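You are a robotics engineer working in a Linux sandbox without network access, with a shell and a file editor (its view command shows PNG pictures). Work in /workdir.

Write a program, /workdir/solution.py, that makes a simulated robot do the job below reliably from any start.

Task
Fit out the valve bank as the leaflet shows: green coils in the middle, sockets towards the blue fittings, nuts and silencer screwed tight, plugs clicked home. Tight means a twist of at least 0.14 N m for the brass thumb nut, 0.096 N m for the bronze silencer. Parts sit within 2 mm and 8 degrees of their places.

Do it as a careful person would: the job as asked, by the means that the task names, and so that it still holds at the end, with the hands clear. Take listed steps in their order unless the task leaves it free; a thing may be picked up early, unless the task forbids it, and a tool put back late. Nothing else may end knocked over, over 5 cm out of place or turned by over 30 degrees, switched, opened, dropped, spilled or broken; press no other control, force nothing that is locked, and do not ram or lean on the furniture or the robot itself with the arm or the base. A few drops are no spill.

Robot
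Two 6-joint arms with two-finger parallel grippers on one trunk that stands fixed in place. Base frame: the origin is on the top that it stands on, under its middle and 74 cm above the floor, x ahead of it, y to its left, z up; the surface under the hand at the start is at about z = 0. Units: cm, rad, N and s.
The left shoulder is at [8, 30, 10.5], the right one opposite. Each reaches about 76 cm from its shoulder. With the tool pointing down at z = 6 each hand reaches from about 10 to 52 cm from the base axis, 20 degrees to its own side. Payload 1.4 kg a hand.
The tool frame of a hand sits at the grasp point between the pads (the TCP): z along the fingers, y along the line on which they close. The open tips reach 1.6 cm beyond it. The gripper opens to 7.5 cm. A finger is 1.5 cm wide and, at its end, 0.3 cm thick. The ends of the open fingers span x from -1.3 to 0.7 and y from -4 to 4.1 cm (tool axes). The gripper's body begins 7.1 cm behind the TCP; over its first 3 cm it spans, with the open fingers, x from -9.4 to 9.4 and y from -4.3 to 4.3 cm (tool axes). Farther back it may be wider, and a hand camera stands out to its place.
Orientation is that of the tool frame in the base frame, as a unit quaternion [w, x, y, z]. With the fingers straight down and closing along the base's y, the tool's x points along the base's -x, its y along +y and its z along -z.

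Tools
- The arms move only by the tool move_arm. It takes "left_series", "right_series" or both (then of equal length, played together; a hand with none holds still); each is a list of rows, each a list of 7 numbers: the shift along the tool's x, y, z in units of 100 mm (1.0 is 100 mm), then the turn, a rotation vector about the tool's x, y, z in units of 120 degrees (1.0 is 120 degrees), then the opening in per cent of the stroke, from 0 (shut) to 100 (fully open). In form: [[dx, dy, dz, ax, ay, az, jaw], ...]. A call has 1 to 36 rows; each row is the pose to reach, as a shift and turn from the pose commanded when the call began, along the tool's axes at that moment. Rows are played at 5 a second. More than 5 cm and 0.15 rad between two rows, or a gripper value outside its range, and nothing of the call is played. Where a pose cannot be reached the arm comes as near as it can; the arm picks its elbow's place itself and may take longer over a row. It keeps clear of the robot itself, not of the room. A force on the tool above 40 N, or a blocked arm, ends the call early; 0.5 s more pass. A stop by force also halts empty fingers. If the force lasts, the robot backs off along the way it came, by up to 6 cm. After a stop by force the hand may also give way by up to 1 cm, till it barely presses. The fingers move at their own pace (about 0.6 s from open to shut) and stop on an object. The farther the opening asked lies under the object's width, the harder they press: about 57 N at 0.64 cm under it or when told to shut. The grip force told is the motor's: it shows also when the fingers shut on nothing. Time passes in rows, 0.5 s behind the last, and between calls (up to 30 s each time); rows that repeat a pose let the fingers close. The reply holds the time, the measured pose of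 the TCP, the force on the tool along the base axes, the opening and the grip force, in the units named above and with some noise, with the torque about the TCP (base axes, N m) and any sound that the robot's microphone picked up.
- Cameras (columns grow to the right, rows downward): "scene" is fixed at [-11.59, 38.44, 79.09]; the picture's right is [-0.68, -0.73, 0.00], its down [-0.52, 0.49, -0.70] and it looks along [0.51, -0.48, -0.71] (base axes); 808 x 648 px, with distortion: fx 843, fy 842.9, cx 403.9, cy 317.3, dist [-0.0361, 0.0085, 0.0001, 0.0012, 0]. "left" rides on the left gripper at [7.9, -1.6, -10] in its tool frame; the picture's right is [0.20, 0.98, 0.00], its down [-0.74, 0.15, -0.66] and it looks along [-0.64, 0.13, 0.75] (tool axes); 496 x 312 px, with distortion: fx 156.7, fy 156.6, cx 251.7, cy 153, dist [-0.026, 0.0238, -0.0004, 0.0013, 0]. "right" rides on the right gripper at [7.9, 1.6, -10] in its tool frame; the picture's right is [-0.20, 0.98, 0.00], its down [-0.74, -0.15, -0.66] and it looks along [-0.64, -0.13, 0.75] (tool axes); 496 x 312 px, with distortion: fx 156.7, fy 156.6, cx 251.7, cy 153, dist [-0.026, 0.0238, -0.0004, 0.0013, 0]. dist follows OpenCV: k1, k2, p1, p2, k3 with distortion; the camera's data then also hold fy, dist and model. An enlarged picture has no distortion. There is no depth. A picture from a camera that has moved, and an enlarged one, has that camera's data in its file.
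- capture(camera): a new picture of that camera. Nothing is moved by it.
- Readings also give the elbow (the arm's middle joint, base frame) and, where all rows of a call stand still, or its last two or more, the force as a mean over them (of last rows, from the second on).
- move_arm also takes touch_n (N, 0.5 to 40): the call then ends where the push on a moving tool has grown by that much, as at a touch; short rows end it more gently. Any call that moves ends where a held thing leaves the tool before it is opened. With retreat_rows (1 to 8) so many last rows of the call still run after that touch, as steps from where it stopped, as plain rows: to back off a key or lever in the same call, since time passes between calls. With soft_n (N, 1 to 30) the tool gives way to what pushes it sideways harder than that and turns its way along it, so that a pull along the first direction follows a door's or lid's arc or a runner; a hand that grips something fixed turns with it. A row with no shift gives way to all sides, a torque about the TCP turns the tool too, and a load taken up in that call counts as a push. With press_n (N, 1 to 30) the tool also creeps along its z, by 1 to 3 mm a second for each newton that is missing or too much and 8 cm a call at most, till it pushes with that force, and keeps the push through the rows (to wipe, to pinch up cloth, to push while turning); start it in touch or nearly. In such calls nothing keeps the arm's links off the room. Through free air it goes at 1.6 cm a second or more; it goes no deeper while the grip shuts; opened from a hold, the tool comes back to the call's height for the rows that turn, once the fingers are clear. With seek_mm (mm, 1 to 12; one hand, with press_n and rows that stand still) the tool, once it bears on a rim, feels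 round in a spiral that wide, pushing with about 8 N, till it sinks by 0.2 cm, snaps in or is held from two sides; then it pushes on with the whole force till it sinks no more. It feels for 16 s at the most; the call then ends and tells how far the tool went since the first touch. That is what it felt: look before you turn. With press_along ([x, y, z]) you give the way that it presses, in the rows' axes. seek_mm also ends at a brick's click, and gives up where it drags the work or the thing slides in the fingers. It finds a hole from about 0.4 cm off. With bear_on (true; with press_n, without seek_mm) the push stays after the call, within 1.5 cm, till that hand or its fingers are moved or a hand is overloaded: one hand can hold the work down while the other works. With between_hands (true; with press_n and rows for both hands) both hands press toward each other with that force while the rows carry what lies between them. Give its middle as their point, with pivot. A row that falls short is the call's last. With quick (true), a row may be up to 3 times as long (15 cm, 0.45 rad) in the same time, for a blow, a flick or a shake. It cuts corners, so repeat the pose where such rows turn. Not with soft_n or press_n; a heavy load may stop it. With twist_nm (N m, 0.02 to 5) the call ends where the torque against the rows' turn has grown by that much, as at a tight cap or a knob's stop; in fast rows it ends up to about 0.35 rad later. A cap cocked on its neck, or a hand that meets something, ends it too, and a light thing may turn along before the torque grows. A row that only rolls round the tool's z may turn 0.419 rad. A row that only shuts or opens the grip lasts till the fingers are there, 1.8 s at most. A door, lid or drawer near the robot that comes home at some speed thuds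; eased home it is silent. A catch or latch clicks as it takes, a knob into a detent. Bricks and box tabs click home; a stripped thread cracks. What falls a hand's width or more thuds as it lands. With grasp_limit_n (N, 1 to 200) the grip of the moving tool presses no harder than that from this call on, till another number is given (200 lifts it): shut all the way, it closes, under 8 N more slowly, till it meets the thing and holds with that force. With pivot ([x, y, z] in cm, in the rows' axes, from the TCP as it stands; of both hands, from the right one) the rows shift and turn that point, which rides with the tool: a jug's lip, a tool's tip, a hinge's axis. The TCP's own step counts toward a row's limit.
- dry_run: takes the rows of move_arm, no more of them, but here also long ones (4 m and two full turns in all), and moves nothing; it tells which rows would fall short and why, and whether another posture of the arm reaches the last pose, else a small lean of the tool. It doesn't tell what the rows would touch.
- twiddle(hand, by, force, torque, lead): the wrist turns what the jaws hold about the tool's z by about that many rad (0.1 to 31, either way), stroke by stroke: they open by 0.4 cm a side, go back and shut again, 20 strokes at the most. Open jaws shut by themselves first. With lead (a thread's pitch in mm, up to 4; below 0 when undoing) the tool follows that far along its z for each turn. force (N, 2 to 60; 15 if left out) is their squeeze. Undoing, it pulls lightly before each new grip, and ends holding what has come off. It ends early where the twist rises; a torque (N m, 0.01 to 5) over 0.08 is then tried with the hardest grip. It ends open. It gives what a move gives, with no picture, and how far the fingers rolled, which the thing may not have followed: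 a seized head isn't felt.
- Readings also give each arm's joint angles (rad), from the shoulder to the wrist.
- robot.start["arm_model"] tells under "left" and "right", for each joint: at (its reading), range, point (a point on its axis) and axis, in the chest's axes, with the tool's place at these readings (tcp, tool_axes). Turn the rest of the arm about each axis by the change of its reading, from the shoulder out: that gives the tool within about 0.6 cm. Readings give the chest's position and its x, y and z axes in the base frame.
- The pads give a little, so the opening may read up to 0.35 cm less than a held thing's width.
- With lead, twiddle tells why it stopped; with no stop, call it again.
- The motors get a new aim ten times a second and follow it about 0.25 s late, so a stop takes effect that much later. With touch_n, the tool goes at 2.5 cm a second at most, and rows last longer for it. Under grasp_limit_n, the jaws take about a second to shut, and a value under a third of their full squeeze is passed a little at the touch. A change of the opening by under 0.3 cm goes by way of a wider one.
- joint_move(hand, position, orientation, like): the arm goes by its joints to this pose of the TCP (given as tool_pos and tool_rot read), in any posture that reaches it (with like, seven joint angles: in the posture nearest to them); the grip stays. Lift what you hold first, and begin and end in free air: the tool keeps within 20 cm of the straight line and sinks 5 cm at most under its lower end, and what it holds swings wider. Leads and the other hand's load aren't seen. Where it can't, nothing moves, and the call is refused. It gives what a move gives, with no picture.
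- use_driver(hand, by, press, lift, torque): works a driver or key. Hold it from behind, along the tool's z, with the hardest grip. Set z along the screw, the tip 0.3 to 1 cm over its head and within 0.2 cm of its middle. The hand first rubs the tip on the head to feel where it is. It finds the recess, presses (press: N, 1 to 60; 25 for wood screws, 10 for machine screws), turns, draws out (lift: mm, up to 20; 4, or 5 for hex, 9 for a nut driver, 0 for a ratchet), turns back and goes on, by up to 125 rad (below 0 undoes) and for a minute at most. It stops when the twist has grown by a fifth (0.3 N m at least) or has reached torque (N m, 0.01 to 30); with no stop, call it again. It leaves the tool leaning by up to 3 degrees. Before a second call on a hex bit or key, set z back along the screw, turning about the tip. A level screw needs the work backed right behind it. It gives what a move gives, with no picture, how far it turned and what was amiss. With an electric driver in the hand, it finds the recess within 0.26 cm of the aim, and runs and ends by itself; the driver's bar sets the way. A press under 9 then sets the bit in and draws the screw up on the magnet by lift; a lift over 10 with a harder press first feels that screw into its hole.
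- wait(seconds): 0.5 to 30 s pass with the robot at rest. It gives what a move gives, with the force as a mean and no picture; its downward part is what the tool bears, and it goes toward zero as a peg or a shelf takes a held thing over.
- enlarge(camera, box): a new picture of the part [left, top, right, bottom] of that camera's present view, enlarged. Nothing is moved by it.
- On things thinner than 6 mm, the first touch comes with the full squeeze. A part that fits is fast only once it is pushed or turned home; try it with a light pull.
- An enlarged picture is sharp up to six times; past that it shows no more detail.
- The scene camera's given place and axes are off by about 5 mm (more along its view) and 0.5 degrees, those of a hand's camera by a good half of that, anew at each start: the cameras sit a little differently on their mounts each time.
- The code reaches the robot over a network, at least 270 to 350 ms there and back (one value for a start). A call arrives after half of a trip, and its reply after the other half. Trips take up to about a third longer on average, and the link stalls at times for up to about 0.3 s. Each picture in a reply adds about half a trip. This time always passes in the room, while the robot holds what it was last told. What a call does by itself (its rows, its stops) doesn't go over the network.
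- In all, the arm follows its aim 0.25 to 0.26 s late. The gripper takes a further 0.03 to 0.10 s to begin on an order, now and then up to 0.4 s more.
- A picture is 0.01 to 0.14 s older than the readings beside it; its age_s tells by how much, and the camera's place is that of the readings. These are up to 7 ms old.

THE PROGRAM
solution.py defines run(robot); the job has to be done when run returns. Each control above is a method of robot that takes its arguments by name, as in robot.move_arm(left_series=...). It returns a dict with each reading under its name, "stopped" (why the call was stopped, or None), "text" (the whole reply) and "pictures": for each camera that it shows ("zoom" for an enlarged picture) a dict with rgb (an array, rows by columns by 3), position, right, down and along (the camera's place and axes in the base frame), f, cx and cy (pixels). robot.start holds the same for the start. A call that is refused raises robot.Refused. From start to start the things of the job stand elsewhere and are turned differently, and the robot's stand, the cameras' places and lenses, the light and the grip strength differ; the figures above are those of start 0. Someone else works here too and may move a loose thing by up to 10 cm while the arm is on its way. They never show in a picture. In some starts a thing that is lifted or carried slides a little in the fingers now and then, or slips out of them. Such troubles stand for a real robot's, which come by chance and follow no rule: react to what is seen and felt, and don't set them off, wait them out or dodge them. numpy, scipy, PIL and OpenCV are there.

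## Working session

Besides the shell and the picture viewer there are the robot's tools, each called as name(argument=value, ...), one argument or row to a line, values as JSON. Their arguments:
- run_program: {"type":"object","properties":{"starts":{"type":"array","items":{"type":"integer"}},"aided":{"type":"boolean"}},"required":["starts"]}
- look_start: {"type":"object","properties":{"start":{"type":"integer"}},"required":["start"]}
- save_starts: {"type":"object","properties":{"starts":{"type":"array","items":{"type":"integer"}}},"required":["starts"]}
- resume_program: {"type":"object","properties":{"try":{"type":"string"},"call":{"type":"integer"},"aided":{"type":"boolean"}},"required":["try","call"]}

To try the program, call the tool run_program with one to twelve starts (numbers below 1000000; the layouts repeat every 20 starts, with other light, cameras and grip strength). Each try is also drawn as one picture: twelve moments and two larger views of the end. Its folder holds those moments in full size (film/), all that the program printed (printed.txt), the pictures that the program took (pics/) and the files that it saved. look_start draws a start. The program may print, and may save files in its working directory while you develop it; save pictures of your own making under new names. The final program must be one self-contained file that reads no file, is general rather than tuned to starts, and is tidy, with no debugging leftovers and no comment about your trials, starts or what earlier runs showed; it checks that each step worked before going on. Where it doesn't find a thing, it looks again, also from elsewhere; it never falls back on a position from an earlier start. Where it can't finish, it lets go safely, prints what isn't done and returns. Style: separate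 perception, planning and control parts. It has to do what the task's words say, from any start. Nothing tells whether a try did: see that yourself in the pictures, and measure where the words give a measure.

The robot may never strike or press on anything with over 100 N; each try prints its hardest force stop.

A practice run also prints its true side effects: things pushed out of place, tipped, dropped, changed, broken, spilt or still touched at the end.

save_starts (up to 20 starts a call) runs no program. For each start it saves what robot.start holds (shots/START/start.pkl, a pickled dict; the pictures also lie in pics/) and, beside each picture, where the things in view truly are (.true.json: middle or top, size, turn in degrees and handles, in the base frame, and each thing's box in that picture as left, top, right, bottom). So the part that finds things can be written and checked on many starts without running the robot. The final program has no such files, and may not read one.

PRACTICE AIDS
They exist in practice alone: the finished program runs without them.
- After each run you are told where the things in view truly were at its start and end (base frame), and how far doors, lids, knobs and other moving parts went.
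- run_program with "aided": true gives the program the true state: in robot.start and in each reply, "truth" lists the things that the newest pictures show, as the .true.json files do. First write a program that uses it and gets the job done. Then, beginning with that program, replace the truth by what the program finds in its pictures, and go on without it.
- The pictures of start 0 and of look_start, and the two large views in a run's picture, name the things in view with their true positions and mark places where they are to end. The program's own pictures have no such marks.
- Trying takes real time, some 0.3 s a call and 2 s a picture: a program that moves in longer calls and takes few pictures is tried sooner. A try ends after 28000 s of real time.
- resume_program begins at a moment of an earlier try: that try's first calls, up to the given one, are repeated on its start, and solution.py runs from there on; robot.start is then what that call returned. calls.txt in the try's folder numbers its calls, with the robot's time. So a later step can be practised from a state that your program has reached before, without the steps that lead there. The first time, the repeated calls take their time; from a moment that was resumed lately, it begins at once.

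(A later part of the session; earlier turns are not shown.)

View /workdir/v/m0.png

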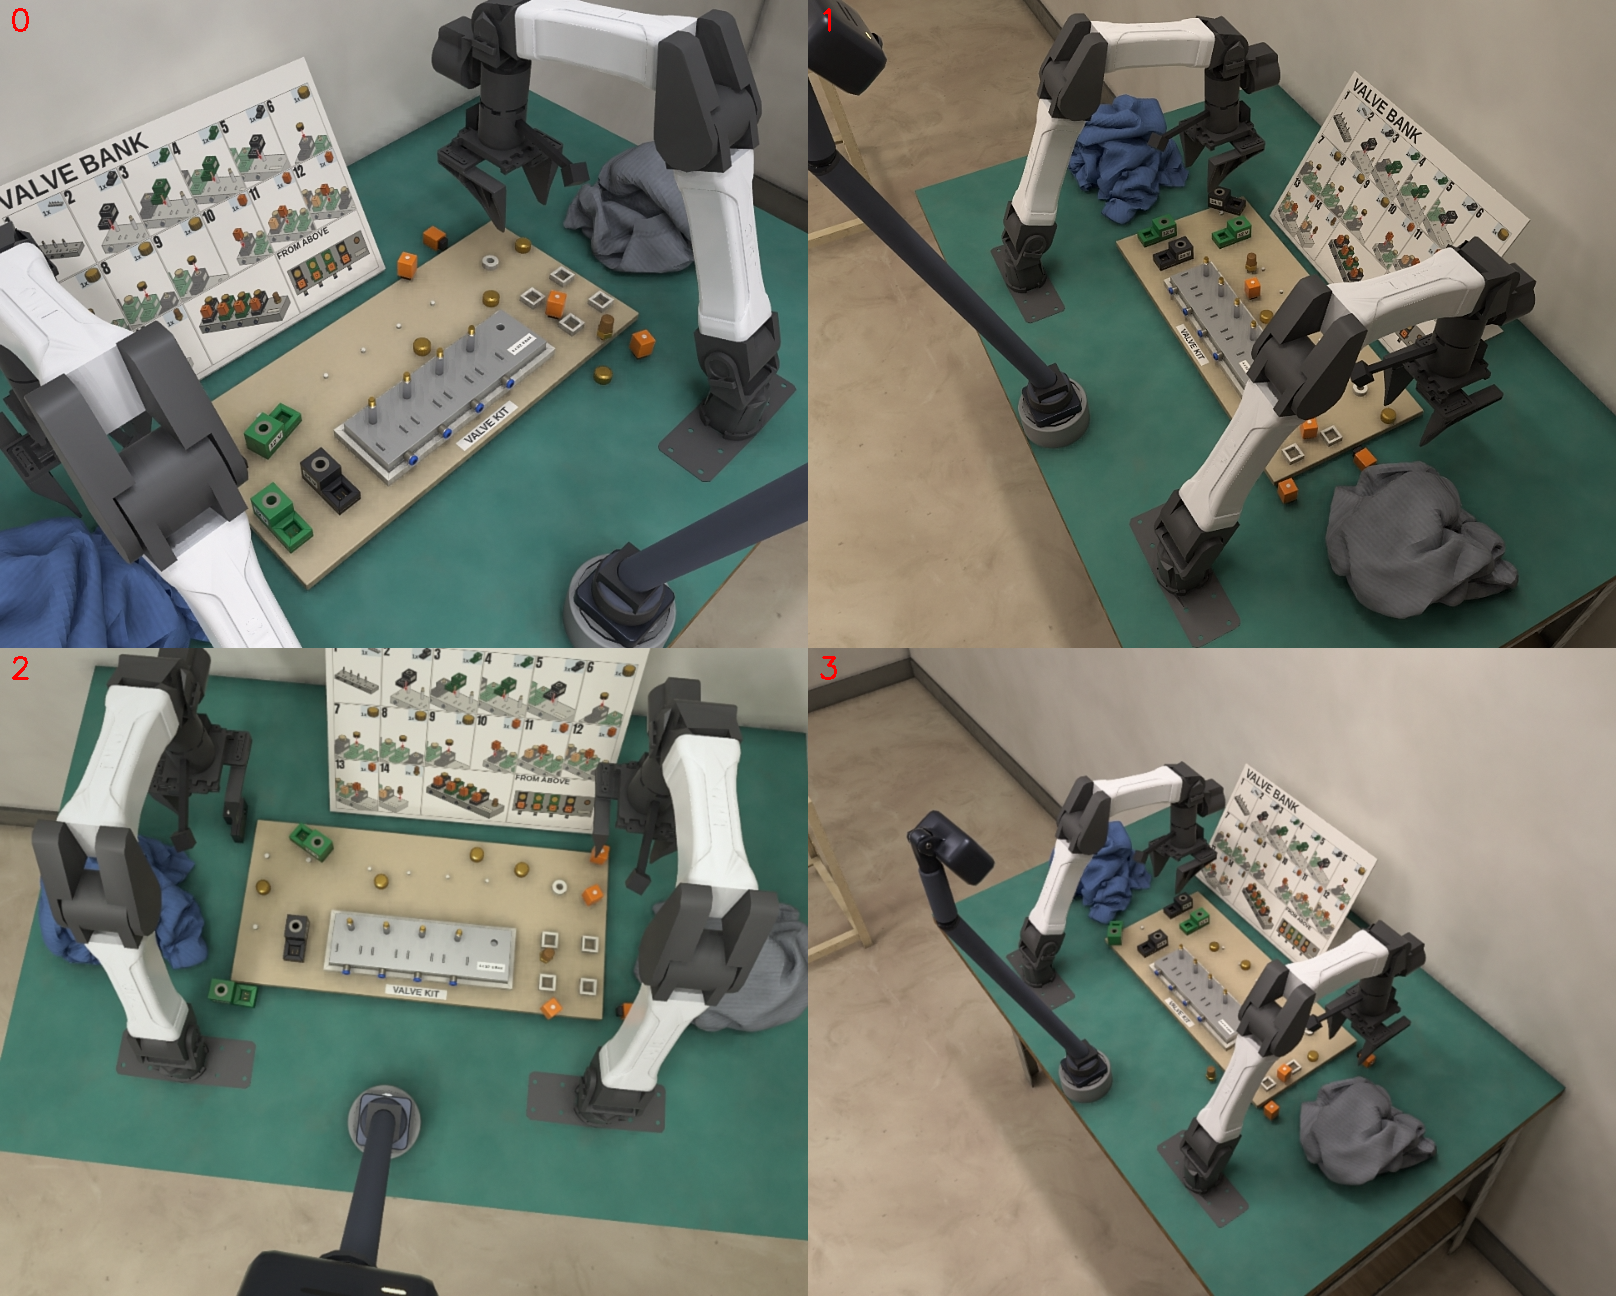

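```bash
cd /workdir; cat > solution.py <<'E'
import numpy as np, cv2
def run(robot):
    for i,b in enumerate([[320,0,650,200],[320,0,490,130],[480,0,650,130],[320,80,490,200],[480,80,650,200],[300,240,540,370],[300,245,420,345],[420,250,540,350],[520,210,640,380],[190,150,350,370]]):
        r=robot.enlarge(camera='scene',box=b)
        p=r['pictures']['zoom']
        print(i,r['t'],{k:(v if k!='rgb' else v.shape) for k,v in p.items()})
    print(r['text'])
    r=robot.enlarge(camera='left',box=[100,50,300,200])
    p=r['pictures']['zoom']
    print(r['t'],{k:(v if k!='rgb' else v.shape) for k,v in p.items()})
    r=robot.enlarge(camera='left',box=[0,0,496,312])
    p=r['pictures']['zoom']
    print(r['t'],{k:(v if k!='rgb' else v.shape) for k,v in p.items()})
    r=robot.enlarge(camera='left',box=[200,100,280,160])
    p=r['pictures']['zoom']
    print(r['t'],{k:(v if k!='rgb' else v.shape) for k,v in p.items()})
    print([a for a in dir(robot) if not a.startswith('_')])
E
```

```text
(no output)
```

run_program(
  starts=[2],
)

```text
start 2: the program crashed; ended at 1 s after 1 calls; force stops 0; side effects: none; picture: runs/003_start2/film.png
truly, at the start (base frame, cm): black valve coil middle [24.9, 16.0, 3.0], turned -90.0 degrees; green valve coil middle [16.0, 24.2, 1.5], turned -2.0 degrees; green valve coil middle [40.6, 15.9, 3.0], turned 149.0 degrees; black valve coil middle [43.4, 28.6, 1.5], turned 71.0 degrees; brass thumb nut middle [39.6, -16.6, 2.2], turned -141.0 degrees; brass thumb nut middle [32.6, 22.2, 2.2], turned 140.0 degrees; brass thumb nut middle [41.3, -9.6, 2.2], turned 148.0 degrees; brass thumb nut middle [35.4, 4.5, 2.2], turned 117.0 degrees; orange indicator plug middle [36.1, -27.2, 3.2], turned 121.0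 degrees; orange indicator plug middle [18.3, -22.0, 3.2], turned -48.0 degrees; orange indicator plug middle [19.6, -33.8, 1.1], turned -175.0 degrees; orange indicator plug middle [42.8, -28.0, 3.2], turned 170.0 degrees; bronze silencer middle [26.2, -21.0, 3.3], turned -83.0 degrees; blue work shirt middle [27.6, 43.8, 4.4], its own corners (two of the hem, then the upper outer ends) [[18.3, 43.0, 0.3], [28.6, 45.5, 0.2], [19.5, 31.4, 1.2], [20.8, 49.7, 0.1]], the middle of its top edge [38.4, 40.6, 0.5], 12% lying open; grey work shirt middle [28.8, -47.1, 4.6], its own corners (two of the hem, then the upper outer ends) [[38.3, -51.3, 0.2], [35.4, -49.5, 0.2], [38.5, -43.2, 3.1], [38.3, -44.4, 0.4]], the middle of its top edge [23.0, -44.9, 8.0], 12% lying open; valve leaflet middle [56.8, -6.9, 13.3], turned -89.0 degrees
truly, at the end (base frame, cm): black valve coil middle [24.9, 16.0, 3.0], turned -90.0 degrees; green valve coil middle [16.0, 24.2, 1.5], turned -2.0 degrees; green valve coil middle [40.6, 15.9, 3.0], turned 149.0 degrees; black valve coil middle [43.4, 28.6, 1.5], turned 71.0 degrees; brass thumb nut middle [39.6, -16.6, 2.2], turned -141.0 degrees; brass thumb nut middle [32.6, 22.2, 2.2], turned 140.0 degrees; brass thumb nut middle [41.3, -9.6, 2.2], turned 148.0 degrees; brass thumb nut middle [35.4, 4.5, 2.2], turned 117.0 degrees; orange indicator plug middle [36.1, -27.2, 3.2], turned 121.0 degrees; orange indicator plug middle [18.3, -22.0, 3.2], turned -48.0 degrees; orange indicator plug middle [19.6, -33.8, 1.1], turned -175.0 degrees; orange indicator plug middle [42.8, -28.0, 3.2], turned 170.0 degrees; bronze silencer middle [26.2, -21.0, 3.3], turned -83.0 degrees; blue work shirt middle [27.6, 43.8, 4.4], its own corners (two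 of the hem, then the upper outer ends) [[18.3, 43.0, 0.3], [28.6, 45.5, 0.2], [19.5, 31.4, 1.2], [20.8, 49.7, 0.1]], the middle of its top edge [38.4, 40.6, 0.5], 12% lying open; grey work shirt middle [28.8, -47.1, 4.6], its own corners (two of the hem, then the upper outer ends) [[38.3, -51.3, 0.2], [35.4, -49.5, 0.2], [38.5, -43.2, 3.1], [38.3, -44.4, 0.4]], the middle of its top edge [23.0, -44.9, 8.0], 12% lying open; valve leaflet middle [56.8, -6.9, 13.3], turned -89.0 degrees
Traceback (most recent call last):
  File "solution.py", line 6, in run
    print(i,r['t'],{k:(v if k!='rgb' else v.shape) for k,v in p.items()})
            ~^^^^^
KeyError: 't'
```

```bash
cd /workdir; sed -i "s/r\['t'\]/list(r)/" solution.py
```

```text
(no output)
```

run_program(
  starts=[2],
)

```text
start 2: the program ran to its end; ended at 8 s after 13 calls; force stops 0; side effects: none; picture: runs/004_start2/film.png
truly, at the start (base frame, cm): black valve coil middle [24.9, 16.0, 3.0], turned -90.0 degrees; green valve coil middle [16.0, 24.2, 1.5], turned -2.0 degrees; green valve coil middle [40.6, 15.9, 3.0], turned 149.0 degrees; black valve coil middle [43.4, 28.6, 1.5], turned 71.0 degrees; brass thumb nut middle [39.6, -16.6, 2.2], turned -141.0 degrees; brass thumb nut middle [32.6, 22.2, 2.2], turned 140.0 degrees; brass thumb nut middle [41.3, -9.6, 2.2], turned 148.0 degrees; brass thumb nut middle [35.4, 4.5, 2.2], turned 117.0 degrees; orange indicator plug middle [36.1, -27.2, 3.2], turned 121.0 degrees; orange indicator plug middle [18.3, -22.0, 3.2], turned -48.0 degrees; orange indicator plug middle [19.6, -33.8, 1.1], turned -175.0 degrees; orange indicator plug middle [42.8, -28.0, 3.2], turned 170.0 degrees; bronze silencer middle [26.2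, -21.0, 3.3], turned -83.0 degrees; blue work shirt middle [27.6, 43.8, 4.4], its own corners (two of the hem, then the upper outer ends) [[18.3, 43.0, 0.3], [28.6, 45.5, 0.2], [19.5, 31.4, 1.2], [20.8, 49.7, 0.1]], the middle of its top edge [38.4, 40.6, 0.5], 12% lying open; grey work shirt middle [28.8, -47.1, 4.6], its own corners (two of the hem, then the upper outer ends) [[38.3, -51.3, 0.2], [35.4, -49.5, 0.2], [38.5, -43.2, 3.1], [38.3, -44.4, 0.4]], the middle of its top edge [23.0, -44.9, 8.0], 12% lying open; valve leaflet middle [56.8, -6.9, 13.3], turned -89.0 degrees
truly, at the end (base frame, cm): black valve coil middle [24.9, 16.0, 3.0], turned -90.0 degrees; green valve coil middle [16.0, 24.2, 1.5], turned -2.0 degrees; green valve coil middle [40.6, 15.9, 3.0], turned 149.0 degrees; black valve coil middle [43.4, 28.6, 1.5], turned 71.0 degrees; brass thumb nut middle [39.6, -16.6, 2.2], turned -141.0 degrees; brass thumb nut middle [32.6, 22.2, 2.2], turned 140.0 degrees; brass thumb nut middle [41.3, -9.6, 2.2], turned 148.0 degrees; brass thumb nut middle [35.4, 4.5, 2.2], turned 117.0 degrees; orange indicator plug middle [36.1, -27.2, 3.2], turned 121.0 degrees; orange indicator plug middle [18.3, -22.0, 3.2], turned -48.0 degrees; orange indicator plug middle [19.6, -33.8, 1.1], turned -175.0 degrees; orange indicator plug middle [42.8, -28.0, 3.2], turned 170.0 degrees; bronze silencer middle [26.2, -21.0, 3.3], turned -83.0 degrees; blue work shirt middle [27.6, 43.8, 4.4], its own corners (two of the hem, then the upper outer ends) [[18.3, 43.0, 0.3], [28.6, 45.5, 0.2], [19.5, 31.4, 1.2], [20.8, 49.7, 0.1]], the middle of its top edge [38.4, 40.6, 0.5], 12% lying open; grey work shirt middle [28.8, -47.1, 4.6], its own corners (two of the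 hem, then the upper outer ends) [[38.3, -51.3, 0.2], [35.4, -49.5, 0.2], [38.5, -43.2, 3.1], [38.3, -44.4, 0.4]], the middle of its top edge [23.0, -44.9, 8.0], 12% lying open; valve leaflet middle [56.8, -6.9, 13.3], turned -89.0 degrees
, 'f': 2376.3, 'cx': 349.9, 'cy': 365.3, 'age_s': 0.066, 'rgb': (648, 808, 3)}
6 ['stopped', 'text', '6.47 times; it has an f, cx and cy of its own', 'pictures'] {'position': array([ -1.06,  -2.34, 104.57]), 'right': array([ 0.1002, -0.995 ,  0.    ]), 'down': array([-0.9661, -0.0973, -0.239 ]), 'along': array([ 0.2378,  0.0239, -0.971 ]), 'f': 4571.9, 'cx': 688.5, 'cy': 468.0, 'age_s': 0.058, 'rgb': (648, 808, 3)}
7 ['stopped', 'text', '6.47 times; it has an f, cx and cy of its own', 'pictures'] {'position': array([ -1.06,  -2.34, 104.57]), 'right': array([ 0.1002, -0.995 ,  0.    ]), 'down': array([-0.9661, -0.0973, -0.239 ]), 'along': array([ 0.2378,  0.0239, -0.971 ]), 'f': 4571.9, 'cx': -88.5, 'cy': 435.9, 'age_s': 0.079, 'rgb': (648, 808, 3)}
8 ['stopped', 'text', '3.79 times; it has an f, cx and cy of its own', 'pictures'] {'position': array([ -1.06,  -2.34, 104.57]), 'right': array([ 0.1002, -0.995 ,  0.    ]), 'down': array([-0.9661, -0.0973, -0.239 ]), 'along': array([ 0.2378,  0.0239, -0.971 ]), 'f': 2682.6, 'cx': -266.1, 'cy': 408.7, 'age_s': 0.097, 'rgb': (648, 808, 3)}
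9 ['stopped', 'text', '2.93 times; it has an f, cx and cy of its own', 'pictures'] {'position': array([ -1.06,  -2.34, 104.57]), 'right': array([ 0.1002, -0.995 ,  0.    ]), 'down': array([-0.9661, -0.0973, -0.239 ]), 'along': array([ 0.2378,  0.0239, -0.971 ]), 'f': 2069.8, 'cx': 798.0, 'cy': 492.7, 'age_s': 0.089, 'rgb': (648, 808, 3)}
2.93 times; it has an f, cx and cy of its own
['stopped', 'text', '2.06 times; it has an f, cx and cy of its own', 'pictures'] {'position': array([32.04, 28.07, 21.66]), 'right': array([-0.2022,  0.9793, -0.0016]), 'down': array([0.7555, 0.1571, 0.6361]), 'along': array([ 0.6232,  0.1274, -0.7716]), 'f': 323.0, 'cx': 355.2, 'cy': 214.0, 'age_s': 0.032, 'rgb': (312, 496, 3)}
['stopped', 'text', '1.00 times; it has an f, cx and cy of its own', 'pictures'] {'position': array([32.04, 28.07, 21.66]), 'right': array([-0.2022,  0.9793, -0.0016]), 'down': array([0.7555, 0.1571, 0.6361]), 'along': array([ 0.6232,  0.1274, -0.7716]), 'f': 156.0, 'cx': 251.4, 'cy': 152.7, 'age_s': 0.023, 'rgb': (312, 496, 3)}
['stopped', 'text', '5.16 times; it has an f, cx and cy of its own', 'pictures'] {'position': array([32.04, 28.07, 21.66]), 'right': array([-0.2022,  0.9793, -0.0016]), 'down': array([0.7555, 0.1571, 0.6361]), 'along': array([ 0.6232,  0.1274, -0.7716]), 'f': 809.2, 'cx': 308.9, 'cy': 275.4, 'age_s': 0.044, 'rgb': (312, 496, 3)}
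['Refused', 'start']
```

```bash
cd /workdir; ls runs/004_start2 runs/004_start2/pics | head -60; cat runs/004_start2/calls.txt | head -5; python3 - <<'E'
import cv2,glob,numpy as np
f=sorted(glob.glob('runs/004_start2/pics/*zoom*.png'))
im=[cv2.imread(x) for x in f]
cv2.imwrite('v/a.png',np.vstack([np.hstack(im[1:3]),np.hstack(im[3:5])]))
cv2.imwrite('v/b.png',np.vstack([np.hstack(im[6:8]),np.hstack(im[8:10])]))
E
```

```text
runs/004_start2:
calls.txt
film
film.png
pics
printed.txt
solution.py

runs/004_start2/pics:
000_left.json
000_left.png
000_right.json
000_right.png
000_scene.json
000_scene.png
001_zoom.json
001_zoom.png
002_zoom.json
002_zoom.png
003_zoom.json
003_zoom.png
004_zoom.json
004_zoom.png
005_zoom.json
005_zoom.png
006_zoom.json
006_zoom.png
007_zoom.json
007_zoom.png
008_zoom.json
008_zoom.png
009_zoom.json
009_zoom.png
010_zoom.json
010_zoom.png
012_zoom.json
012_zoom.png
013_zoom.json
013_zoom.png
014_zoom.json
014_zoom.png
1 0.2 s enlarge
2 0.8 s enlarge
3 1.4 s enlarge
4 1.9 s enlarge
5 2.5 s enlarge
```

View /workdir/v/a.png

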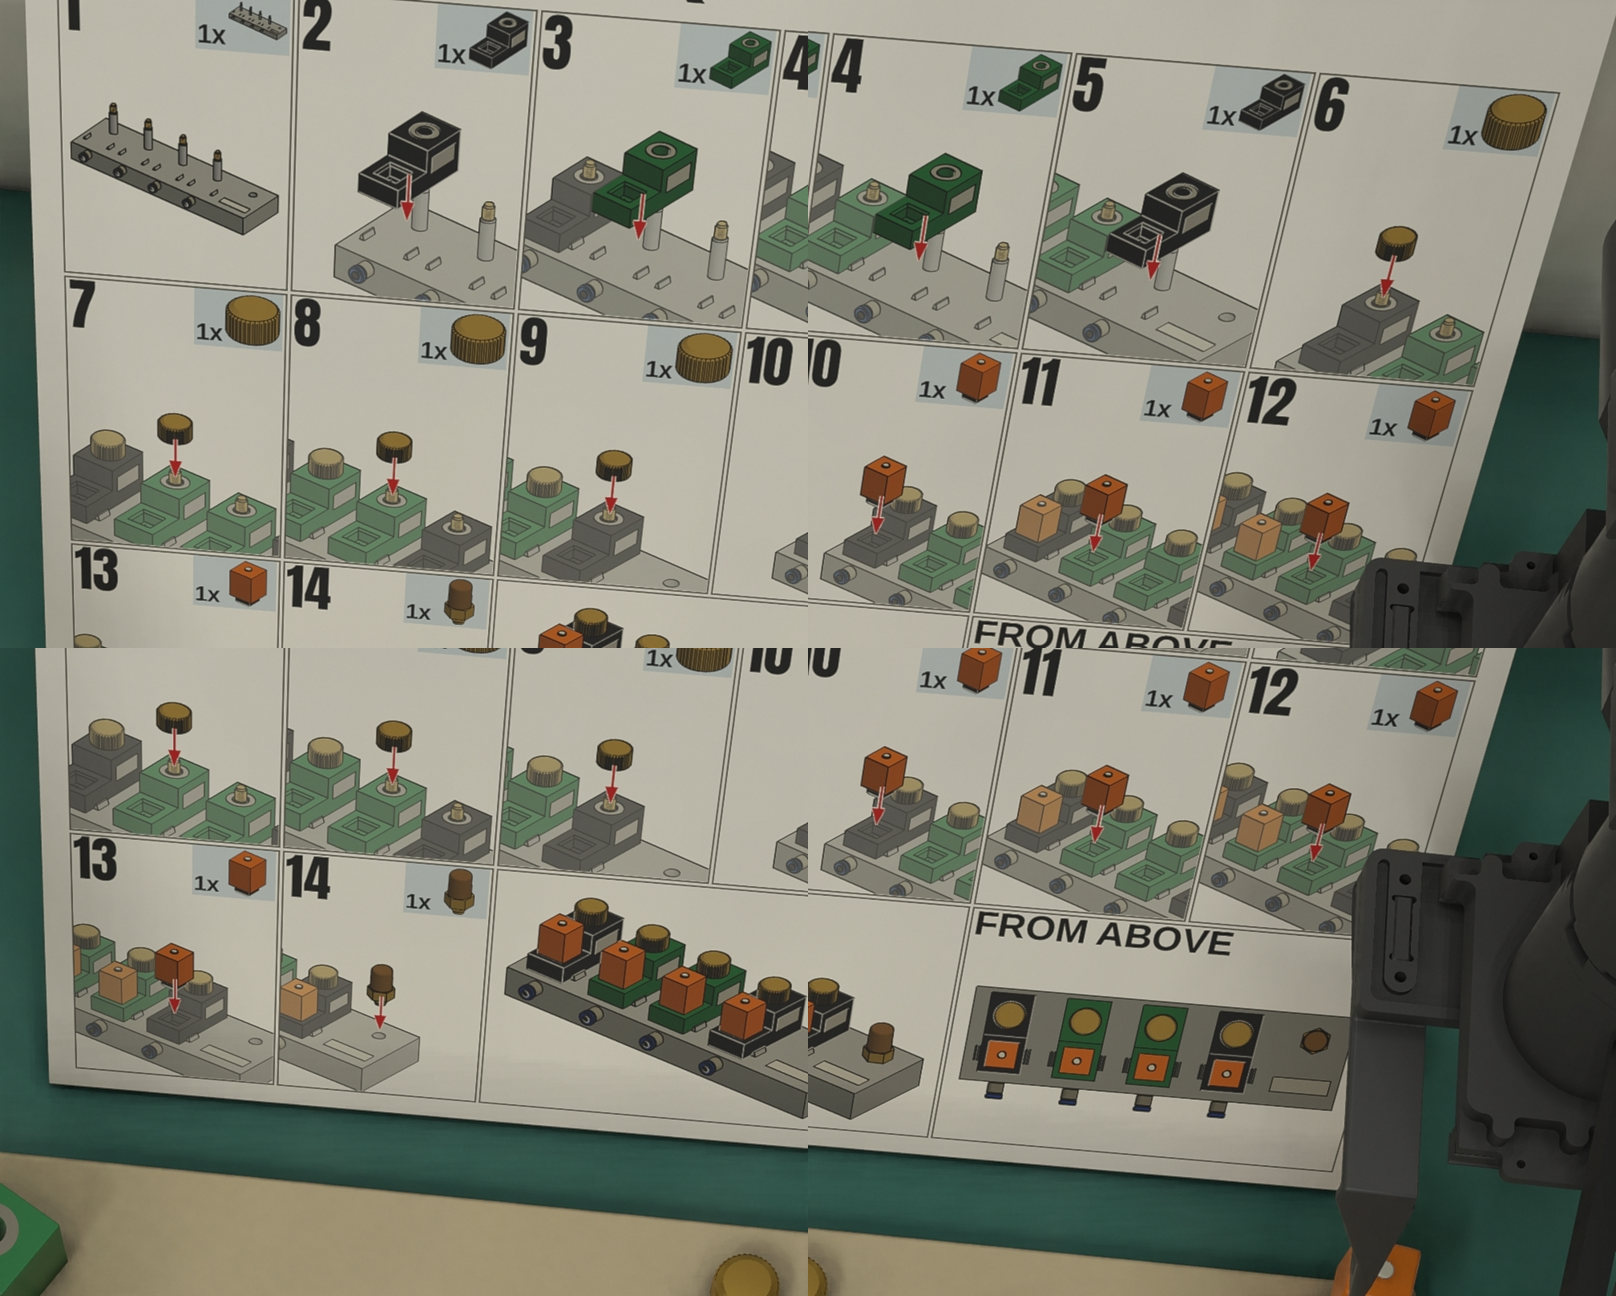

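View /workdir/v/b.png

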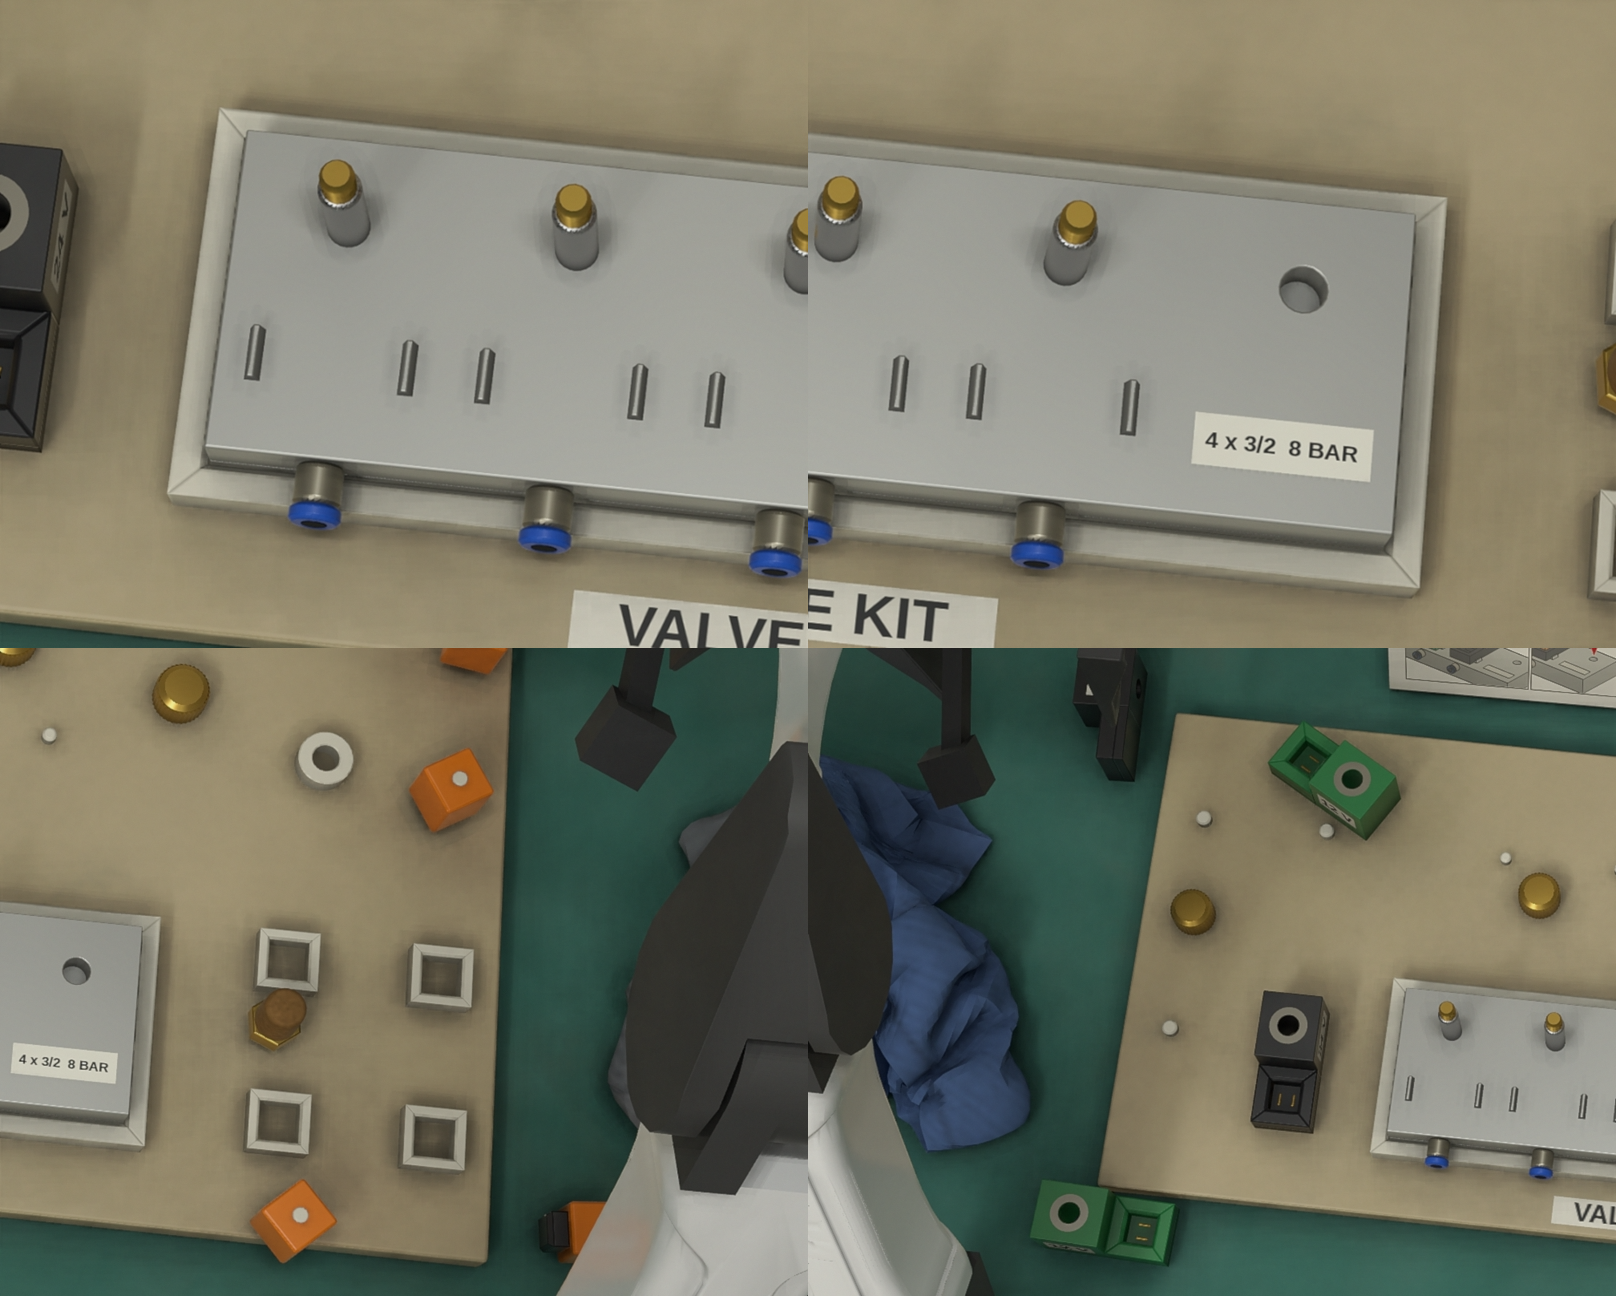

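```bash
cd /workdir; python3 - <<'E'
import pickle, numpy as np, cv2, json
ims=[]
for s in range(4,20):
    d=pickle.load(open(f'shots/{s}/start.pkl','rb'))
    im=cv2.resize(d['pictures']['scene']['rgb'][...,::-1],(484,388),interpolation=cv2.INTER_AREA)
    cv2.putText(im,str(s),(10,30),0,1,(0,0,255),2)
    ims.append(im)
cv2.imwrite('v/a.png',np.vstack([np.hstack(ims[4*i:4*i+4]) for i in range(4)]))
seen=set()
for s in range(20):
  for c in ('scene','left','right'):
    for t in json.load(open(f'/workdir/shots/{s}/pics/000_{c}.true.json'))['things']:
        if t['name'] in ('valve manifold','valve leaflet') and (t['name'],s) not in seen:
            seen.add((t['name'],s)); print(s,{k:v for k,v in t.items() if k not in('box','tilt')})
E
python3 -c "
import cv2,numpy,scipy;print(cv2.__version__,numpy.__version__,scipy.__version__)"; python3 -c "import matplotlib" ; which gcc cc g++
```

```text
2 {'name': 'valve leaflet', 'centre': [56.8, -6.9, 13.3], 'size': [42.0, 19.3, 26.5], 'yaw': -89.0, 'foot_top_z': [0.0, 26.5]}
3 {'name': 'valve leaflet', 'centre': [62.2, 15.0, 13.3], 'size': [42.0, 19.3, 26.5], 'yaw': -89.0, 'foot_top_z': [0.0, 26.5]}
4 {'name': 'valve manifold', 'centre': [29.7, 12.5, 4.8], 'size': [26.0, 8.8, 6.5], 'yaw': -90.0, 'foot_top_z': [1.5, 8.0]}
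5 {'name': 'valve manifold', 'centre': [29.7, 12.5, 4.8], 'size': [26.0, 8.8, 6.5], 'yaw': -90.0, 'foot_top_z': [1.5, 8.0]}
6 {'name': 'valve manifold', 'centre': [29.7, 7.5, 4.8], 'size': [26.0, 8.8, 6.5], 'yaw': -90.0, 'foot_top_z': [1.5, 8.0]}
13 {'name': 'valve manifold', 'centre': [24.7, 2.5, 4.8], 'size': [26.0, 8.8, 6.5], 'yaw': -90.0, 'foot_top_z': [1.5, 8.0]}
15 {'name': 'valve manifold', 'centre': [24.7, 7.5, 4.8], 'size': [26.0, 8.8, 6.5], 'yaw': -90.0, 'foot_top_z': [1.5, 8.0]}
15 {'name': 'valve leaflet', 'centre': [58.1, 8.4, 13.3], 'size': [42.0, 19.3, 26.5], 'yaw': -89.0, 'foot_top_z': [0.0, 26.5]}
16 {'name': 'valve manifold', 'centre': [24.7, 7.5, 4.8], 'size': [26.0, 8.8, 6.5], 'yaw': -90.0, 'foot_top_z': [1.5, 8.0]}
4.12.0 2.3.5 1.16.1
Traceback (most recent call last):
  File "<string>", line 1, in <module>
    import matplotlib
ModuleNotFoundError: No module named 'matplotlib'
which: no gcc in (/usr/local/sbin:/usr/local/bin:/usr/sbin:/usr/bin:/sbin:/bin)
which: no cc in (/usr/local/sbin:/usr/local/bin:/usr/sbin:/usr/bin:/sbin:/bin)
which: no g++ in (/usr/local/sbin:/usr/local/bin:/usr/sbin:/usr/bin:/sbin:/bin)
```

View /workdir/v/a.png

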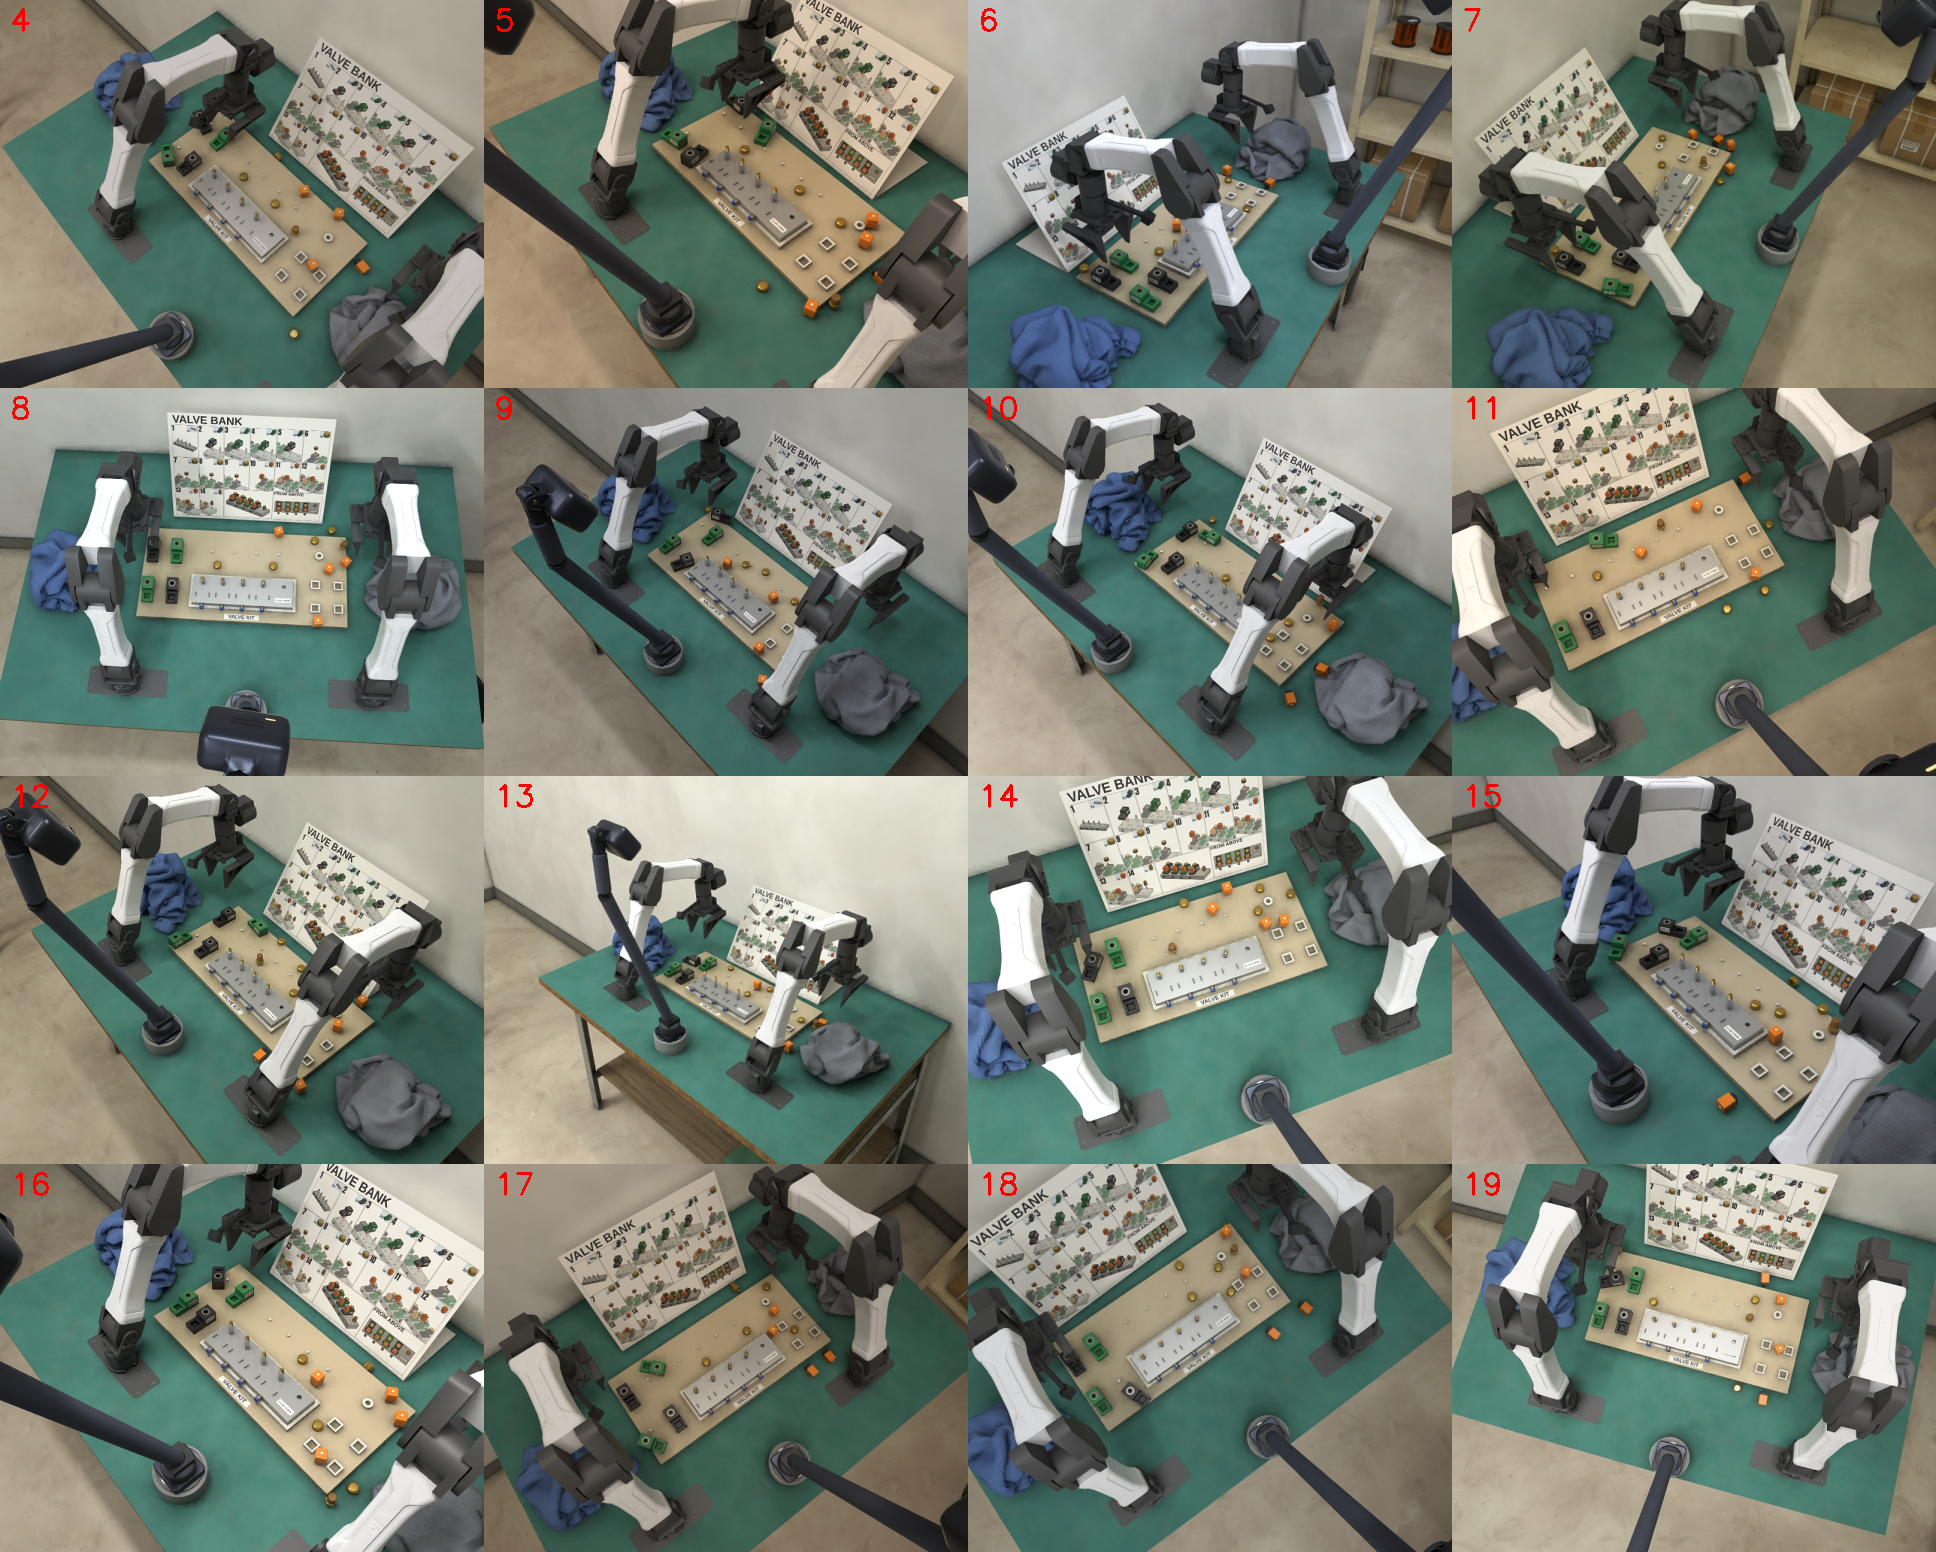

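```bash
mkdir -p /workdir/dev; cd /workdir/dev; cat > base.py <<'E'
import numpy as np, cv2, pickle, time
from scipy.spatial.transform import Rotation as Rot
def rv(v): return Rot.from_rotvec(np.asarray(v,float)).as_matrix()
def logr(R): return Rot.from_matrix(R).as_rotvec()
def pose(R=np.eye(3),p=(0,0,0)):
    T=np.eye(4);T[:3,:3]=R;T[:3,3]=p;return T
def inv(T): return pose(T[:3,:3].T,-T[:3,:3].T@T[:3,3])
DOWN=np.diag([-1.,1,-1])
def down(p,yaw=0,pitch=0,roll=0):
    return pose(rv([0,0,np.radians(yaw)])@rv([0,np.radians(pitch),0])@rv([np.radians(roll),0,0])@DOWN,p)
def read_pose(r,h):
    w,x,y,z=r[h+'_tool_rot']
    return pose(Rot.from_quat([x,y,z,w]).as_matrix(),r[h+'_tool_pos'])
def quat(T):
    x,y,z,w=Rot.from_matrix(T[:3,:3]).as_quat();return [float(w),float(x),float(y),float(z)]
class Kin:
    J=[0,1,3,4,5,6]
    def __init__(s,start,h):
        m=start['arm_model'][h];c=np.array(start['chest position'])
        s.q0=np.array(m['at'])[s.J];s.lim=np.array(m['range'])[s.J]
        s.pt=np.array(m['point'])[s.J]+c;s.ax=np.array(m['axis'])[s.J];s.ax/=np.linalg.norm(s.ax,axis=1)[:,None]
        s.T0=pose(Rot.from_matrix(np.array(m['tool_axes']).T).as_matrix(),np.array(m['tcp'])+c)
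    def fk(s,q,jac=False):
        T=np.eye(4);A=[];P=[]
        for i in range(6):
            A.append(T[:3,:3]@s.ax[i]);P.append(T[:3,:3]@s.pt[i]+T[:3,3])
            R=cv2.Rodrigues(s.ax[i]*(q[i]-s.q0[i]))[0];T=T@pose(R,s.pt[i]-R@s.pt[i])
        T=T@s.T0
        if not jac: return T
        A=np.array(A);P=np.array(P)
        return T,np.vstack([np.cross(A,T[:3,3]-P).T,A.T]),P
    def ik(s,T,q=None):
        q=s.q0.copy() if q is None else q.copy()
        W=np.array([1,1,1,15,15,15.])
        for it in range(60):
            F,J,_=s.fk(q,True)
            e=np.r_[T[:3,3]-F[:3,3],logr(T[:3,:3]@F[:3,:3].T)]*W
            if np.abs(e).max()<1e-3:break
            J=J*W[:,None]
            d=np.linalg.solve(J.T@J+0.05*np.eye(6),J.T@e)
            q=np.clip(q+d*min(1,0.4/np.abs(d).max()),s.lim[:,0],s.lim[:,1])
        return q,np.linalg.norm(e)
E
python3 - <<'E'
from base import *
st=pickle.load(open('../shots/0/start.pkl','rb'))
k=Kin(st,'left')
for pitch in (0,-15,-30,-45,15,30,45):
  print('pitch',pitch, down([0,0,0],0,pitch)[:3,2].round(2))
  for z in (1,4,8,12,16,20,25):
    ok=[r for r in range(4,70) if k.ik(down([6+r,30,z],0,pitch))[1]<0.05]
    print('   z',z,(ok[0],ok[-1],len(ok)) if ok else None,end='')
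  print()
E
cat > ex1.py <<'E'
LOG=[]
def run(robot):
    def call(name,**k):
        t=time.time();r=getattr(robot,name)(**k);LOG.append((name,k,r,time.time()-t));return r
    LOG.append(('start',{},robot.start,0))
    def jm(h,T):
        r=call('joint_move',hand=h,position=[float(x) for x in T[:3,3]],orientation=quat(T))
        M=read_pose(r,h);print('jm',(M[:3,3]-T[:3,3]).round(2),np.degrees(logr(M[:3,:3]@T[:3,:3].T)).round(1),r['t'],r[h+'_wrist_force'],list(r['pictures']),round(LOG[-1][3],1));return r
    r=jm('left',down([33,10,13]));print(r['text'])
    call('capture',camera='left')
    call('enlarge',camera='left',box=[150,40,350,170])
    last=read_pose(r,'left')
    for d in [[0,0,0]]+[[0,.1,0]]*8+[[0,-.1,0]]*8+[[.1,0,0]]*8+[[-.1,0,0]]*8+[[0,0,.1]]*8+[[0,0,-.1]]*8:
        r=call('move_arm',left_series=[[d[0]/10,d[1]/10,d[2]/10,0,0,0,100]])
        M=read_pose(r,'left');print(d,(inv(last)@M)[:3,3].round(2),np.degrees(logr((inv(last)@M)[:3,:3])).round(1),r['t'],r['left_wrist_force'],list(r['pictures']),round(LOG[-1][3],1))
    print(r['text'])
    print(call('dry_run',left_series=[[0,0,-1,0,0,0,100]])['text'])
    pickle.dump(LOG,open('log.pkl','wb'))
E
cat base.py ex1.py > ../solution.py
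```

```text
pitch 0 [ 0.  0. -1.]
   z 1 (4, 46, 43)   z 4 (4, 45, 42)   z 8 (4, 43, 40)   z 12 (6, 39, 34)   z 16 (13, 32, 20)   z 20 None   z 25 None
pitch -15 [ 0.26  0.   -0.97]
   z 1 (4, 53, 50)   z 4 (4, 52, 49)   z 8 (4, 50, 47)   z 12 (5, 48, 44)   z 16 (8, 45, 38)   z 20 (13, 40, 28)   z 25 None
pitch -30 [ 0.5   0.   -0.87]
   z 1 (6, 60, 55)   z 4 (4, 59, 56)   z 8 (4, 57, 54)   z 12 (4, 55, 52)   z 16 (6, 53, 48)   z 20 (8, 50, 43)   z 25 (13, 45, 33)
pitch -45 [ 0.71  0.   -0.71]
   z 1 (13, 66, 54)   z 4 (12, 65, 54)   z 8 (9, 64, 56)   z 12 (4, 62, 59)   z 16 (4, 60, 57)   z 20 (5, 58, 54)   z 25 (8, 54, 47)
pitch 15 [-0.26  0.   -0.97]
   z 1 (4, 39, 36)   z 4 (4, 36, 33)   z 8 (4, 32, 29)   z 12 (9, 25, 17)   z 16 None   z 20 None   z 25 None
pitch 30 [-0.5   0.   -0.87]
   z 1 (4, 30, 27)   z 4 (4, 27, 24)   z 8 (4, 21, 18)   z 12 None   z 16 None   z 20 None   z 25 None
pitch 45 [-0.71  0.   -0.71]
   z 1 (4, 22, 19)   z 4 (4, 18, 15)   z 8 (4, 10, 7)   z 12 None   z 16 None   z 20 None   z 25 None
```

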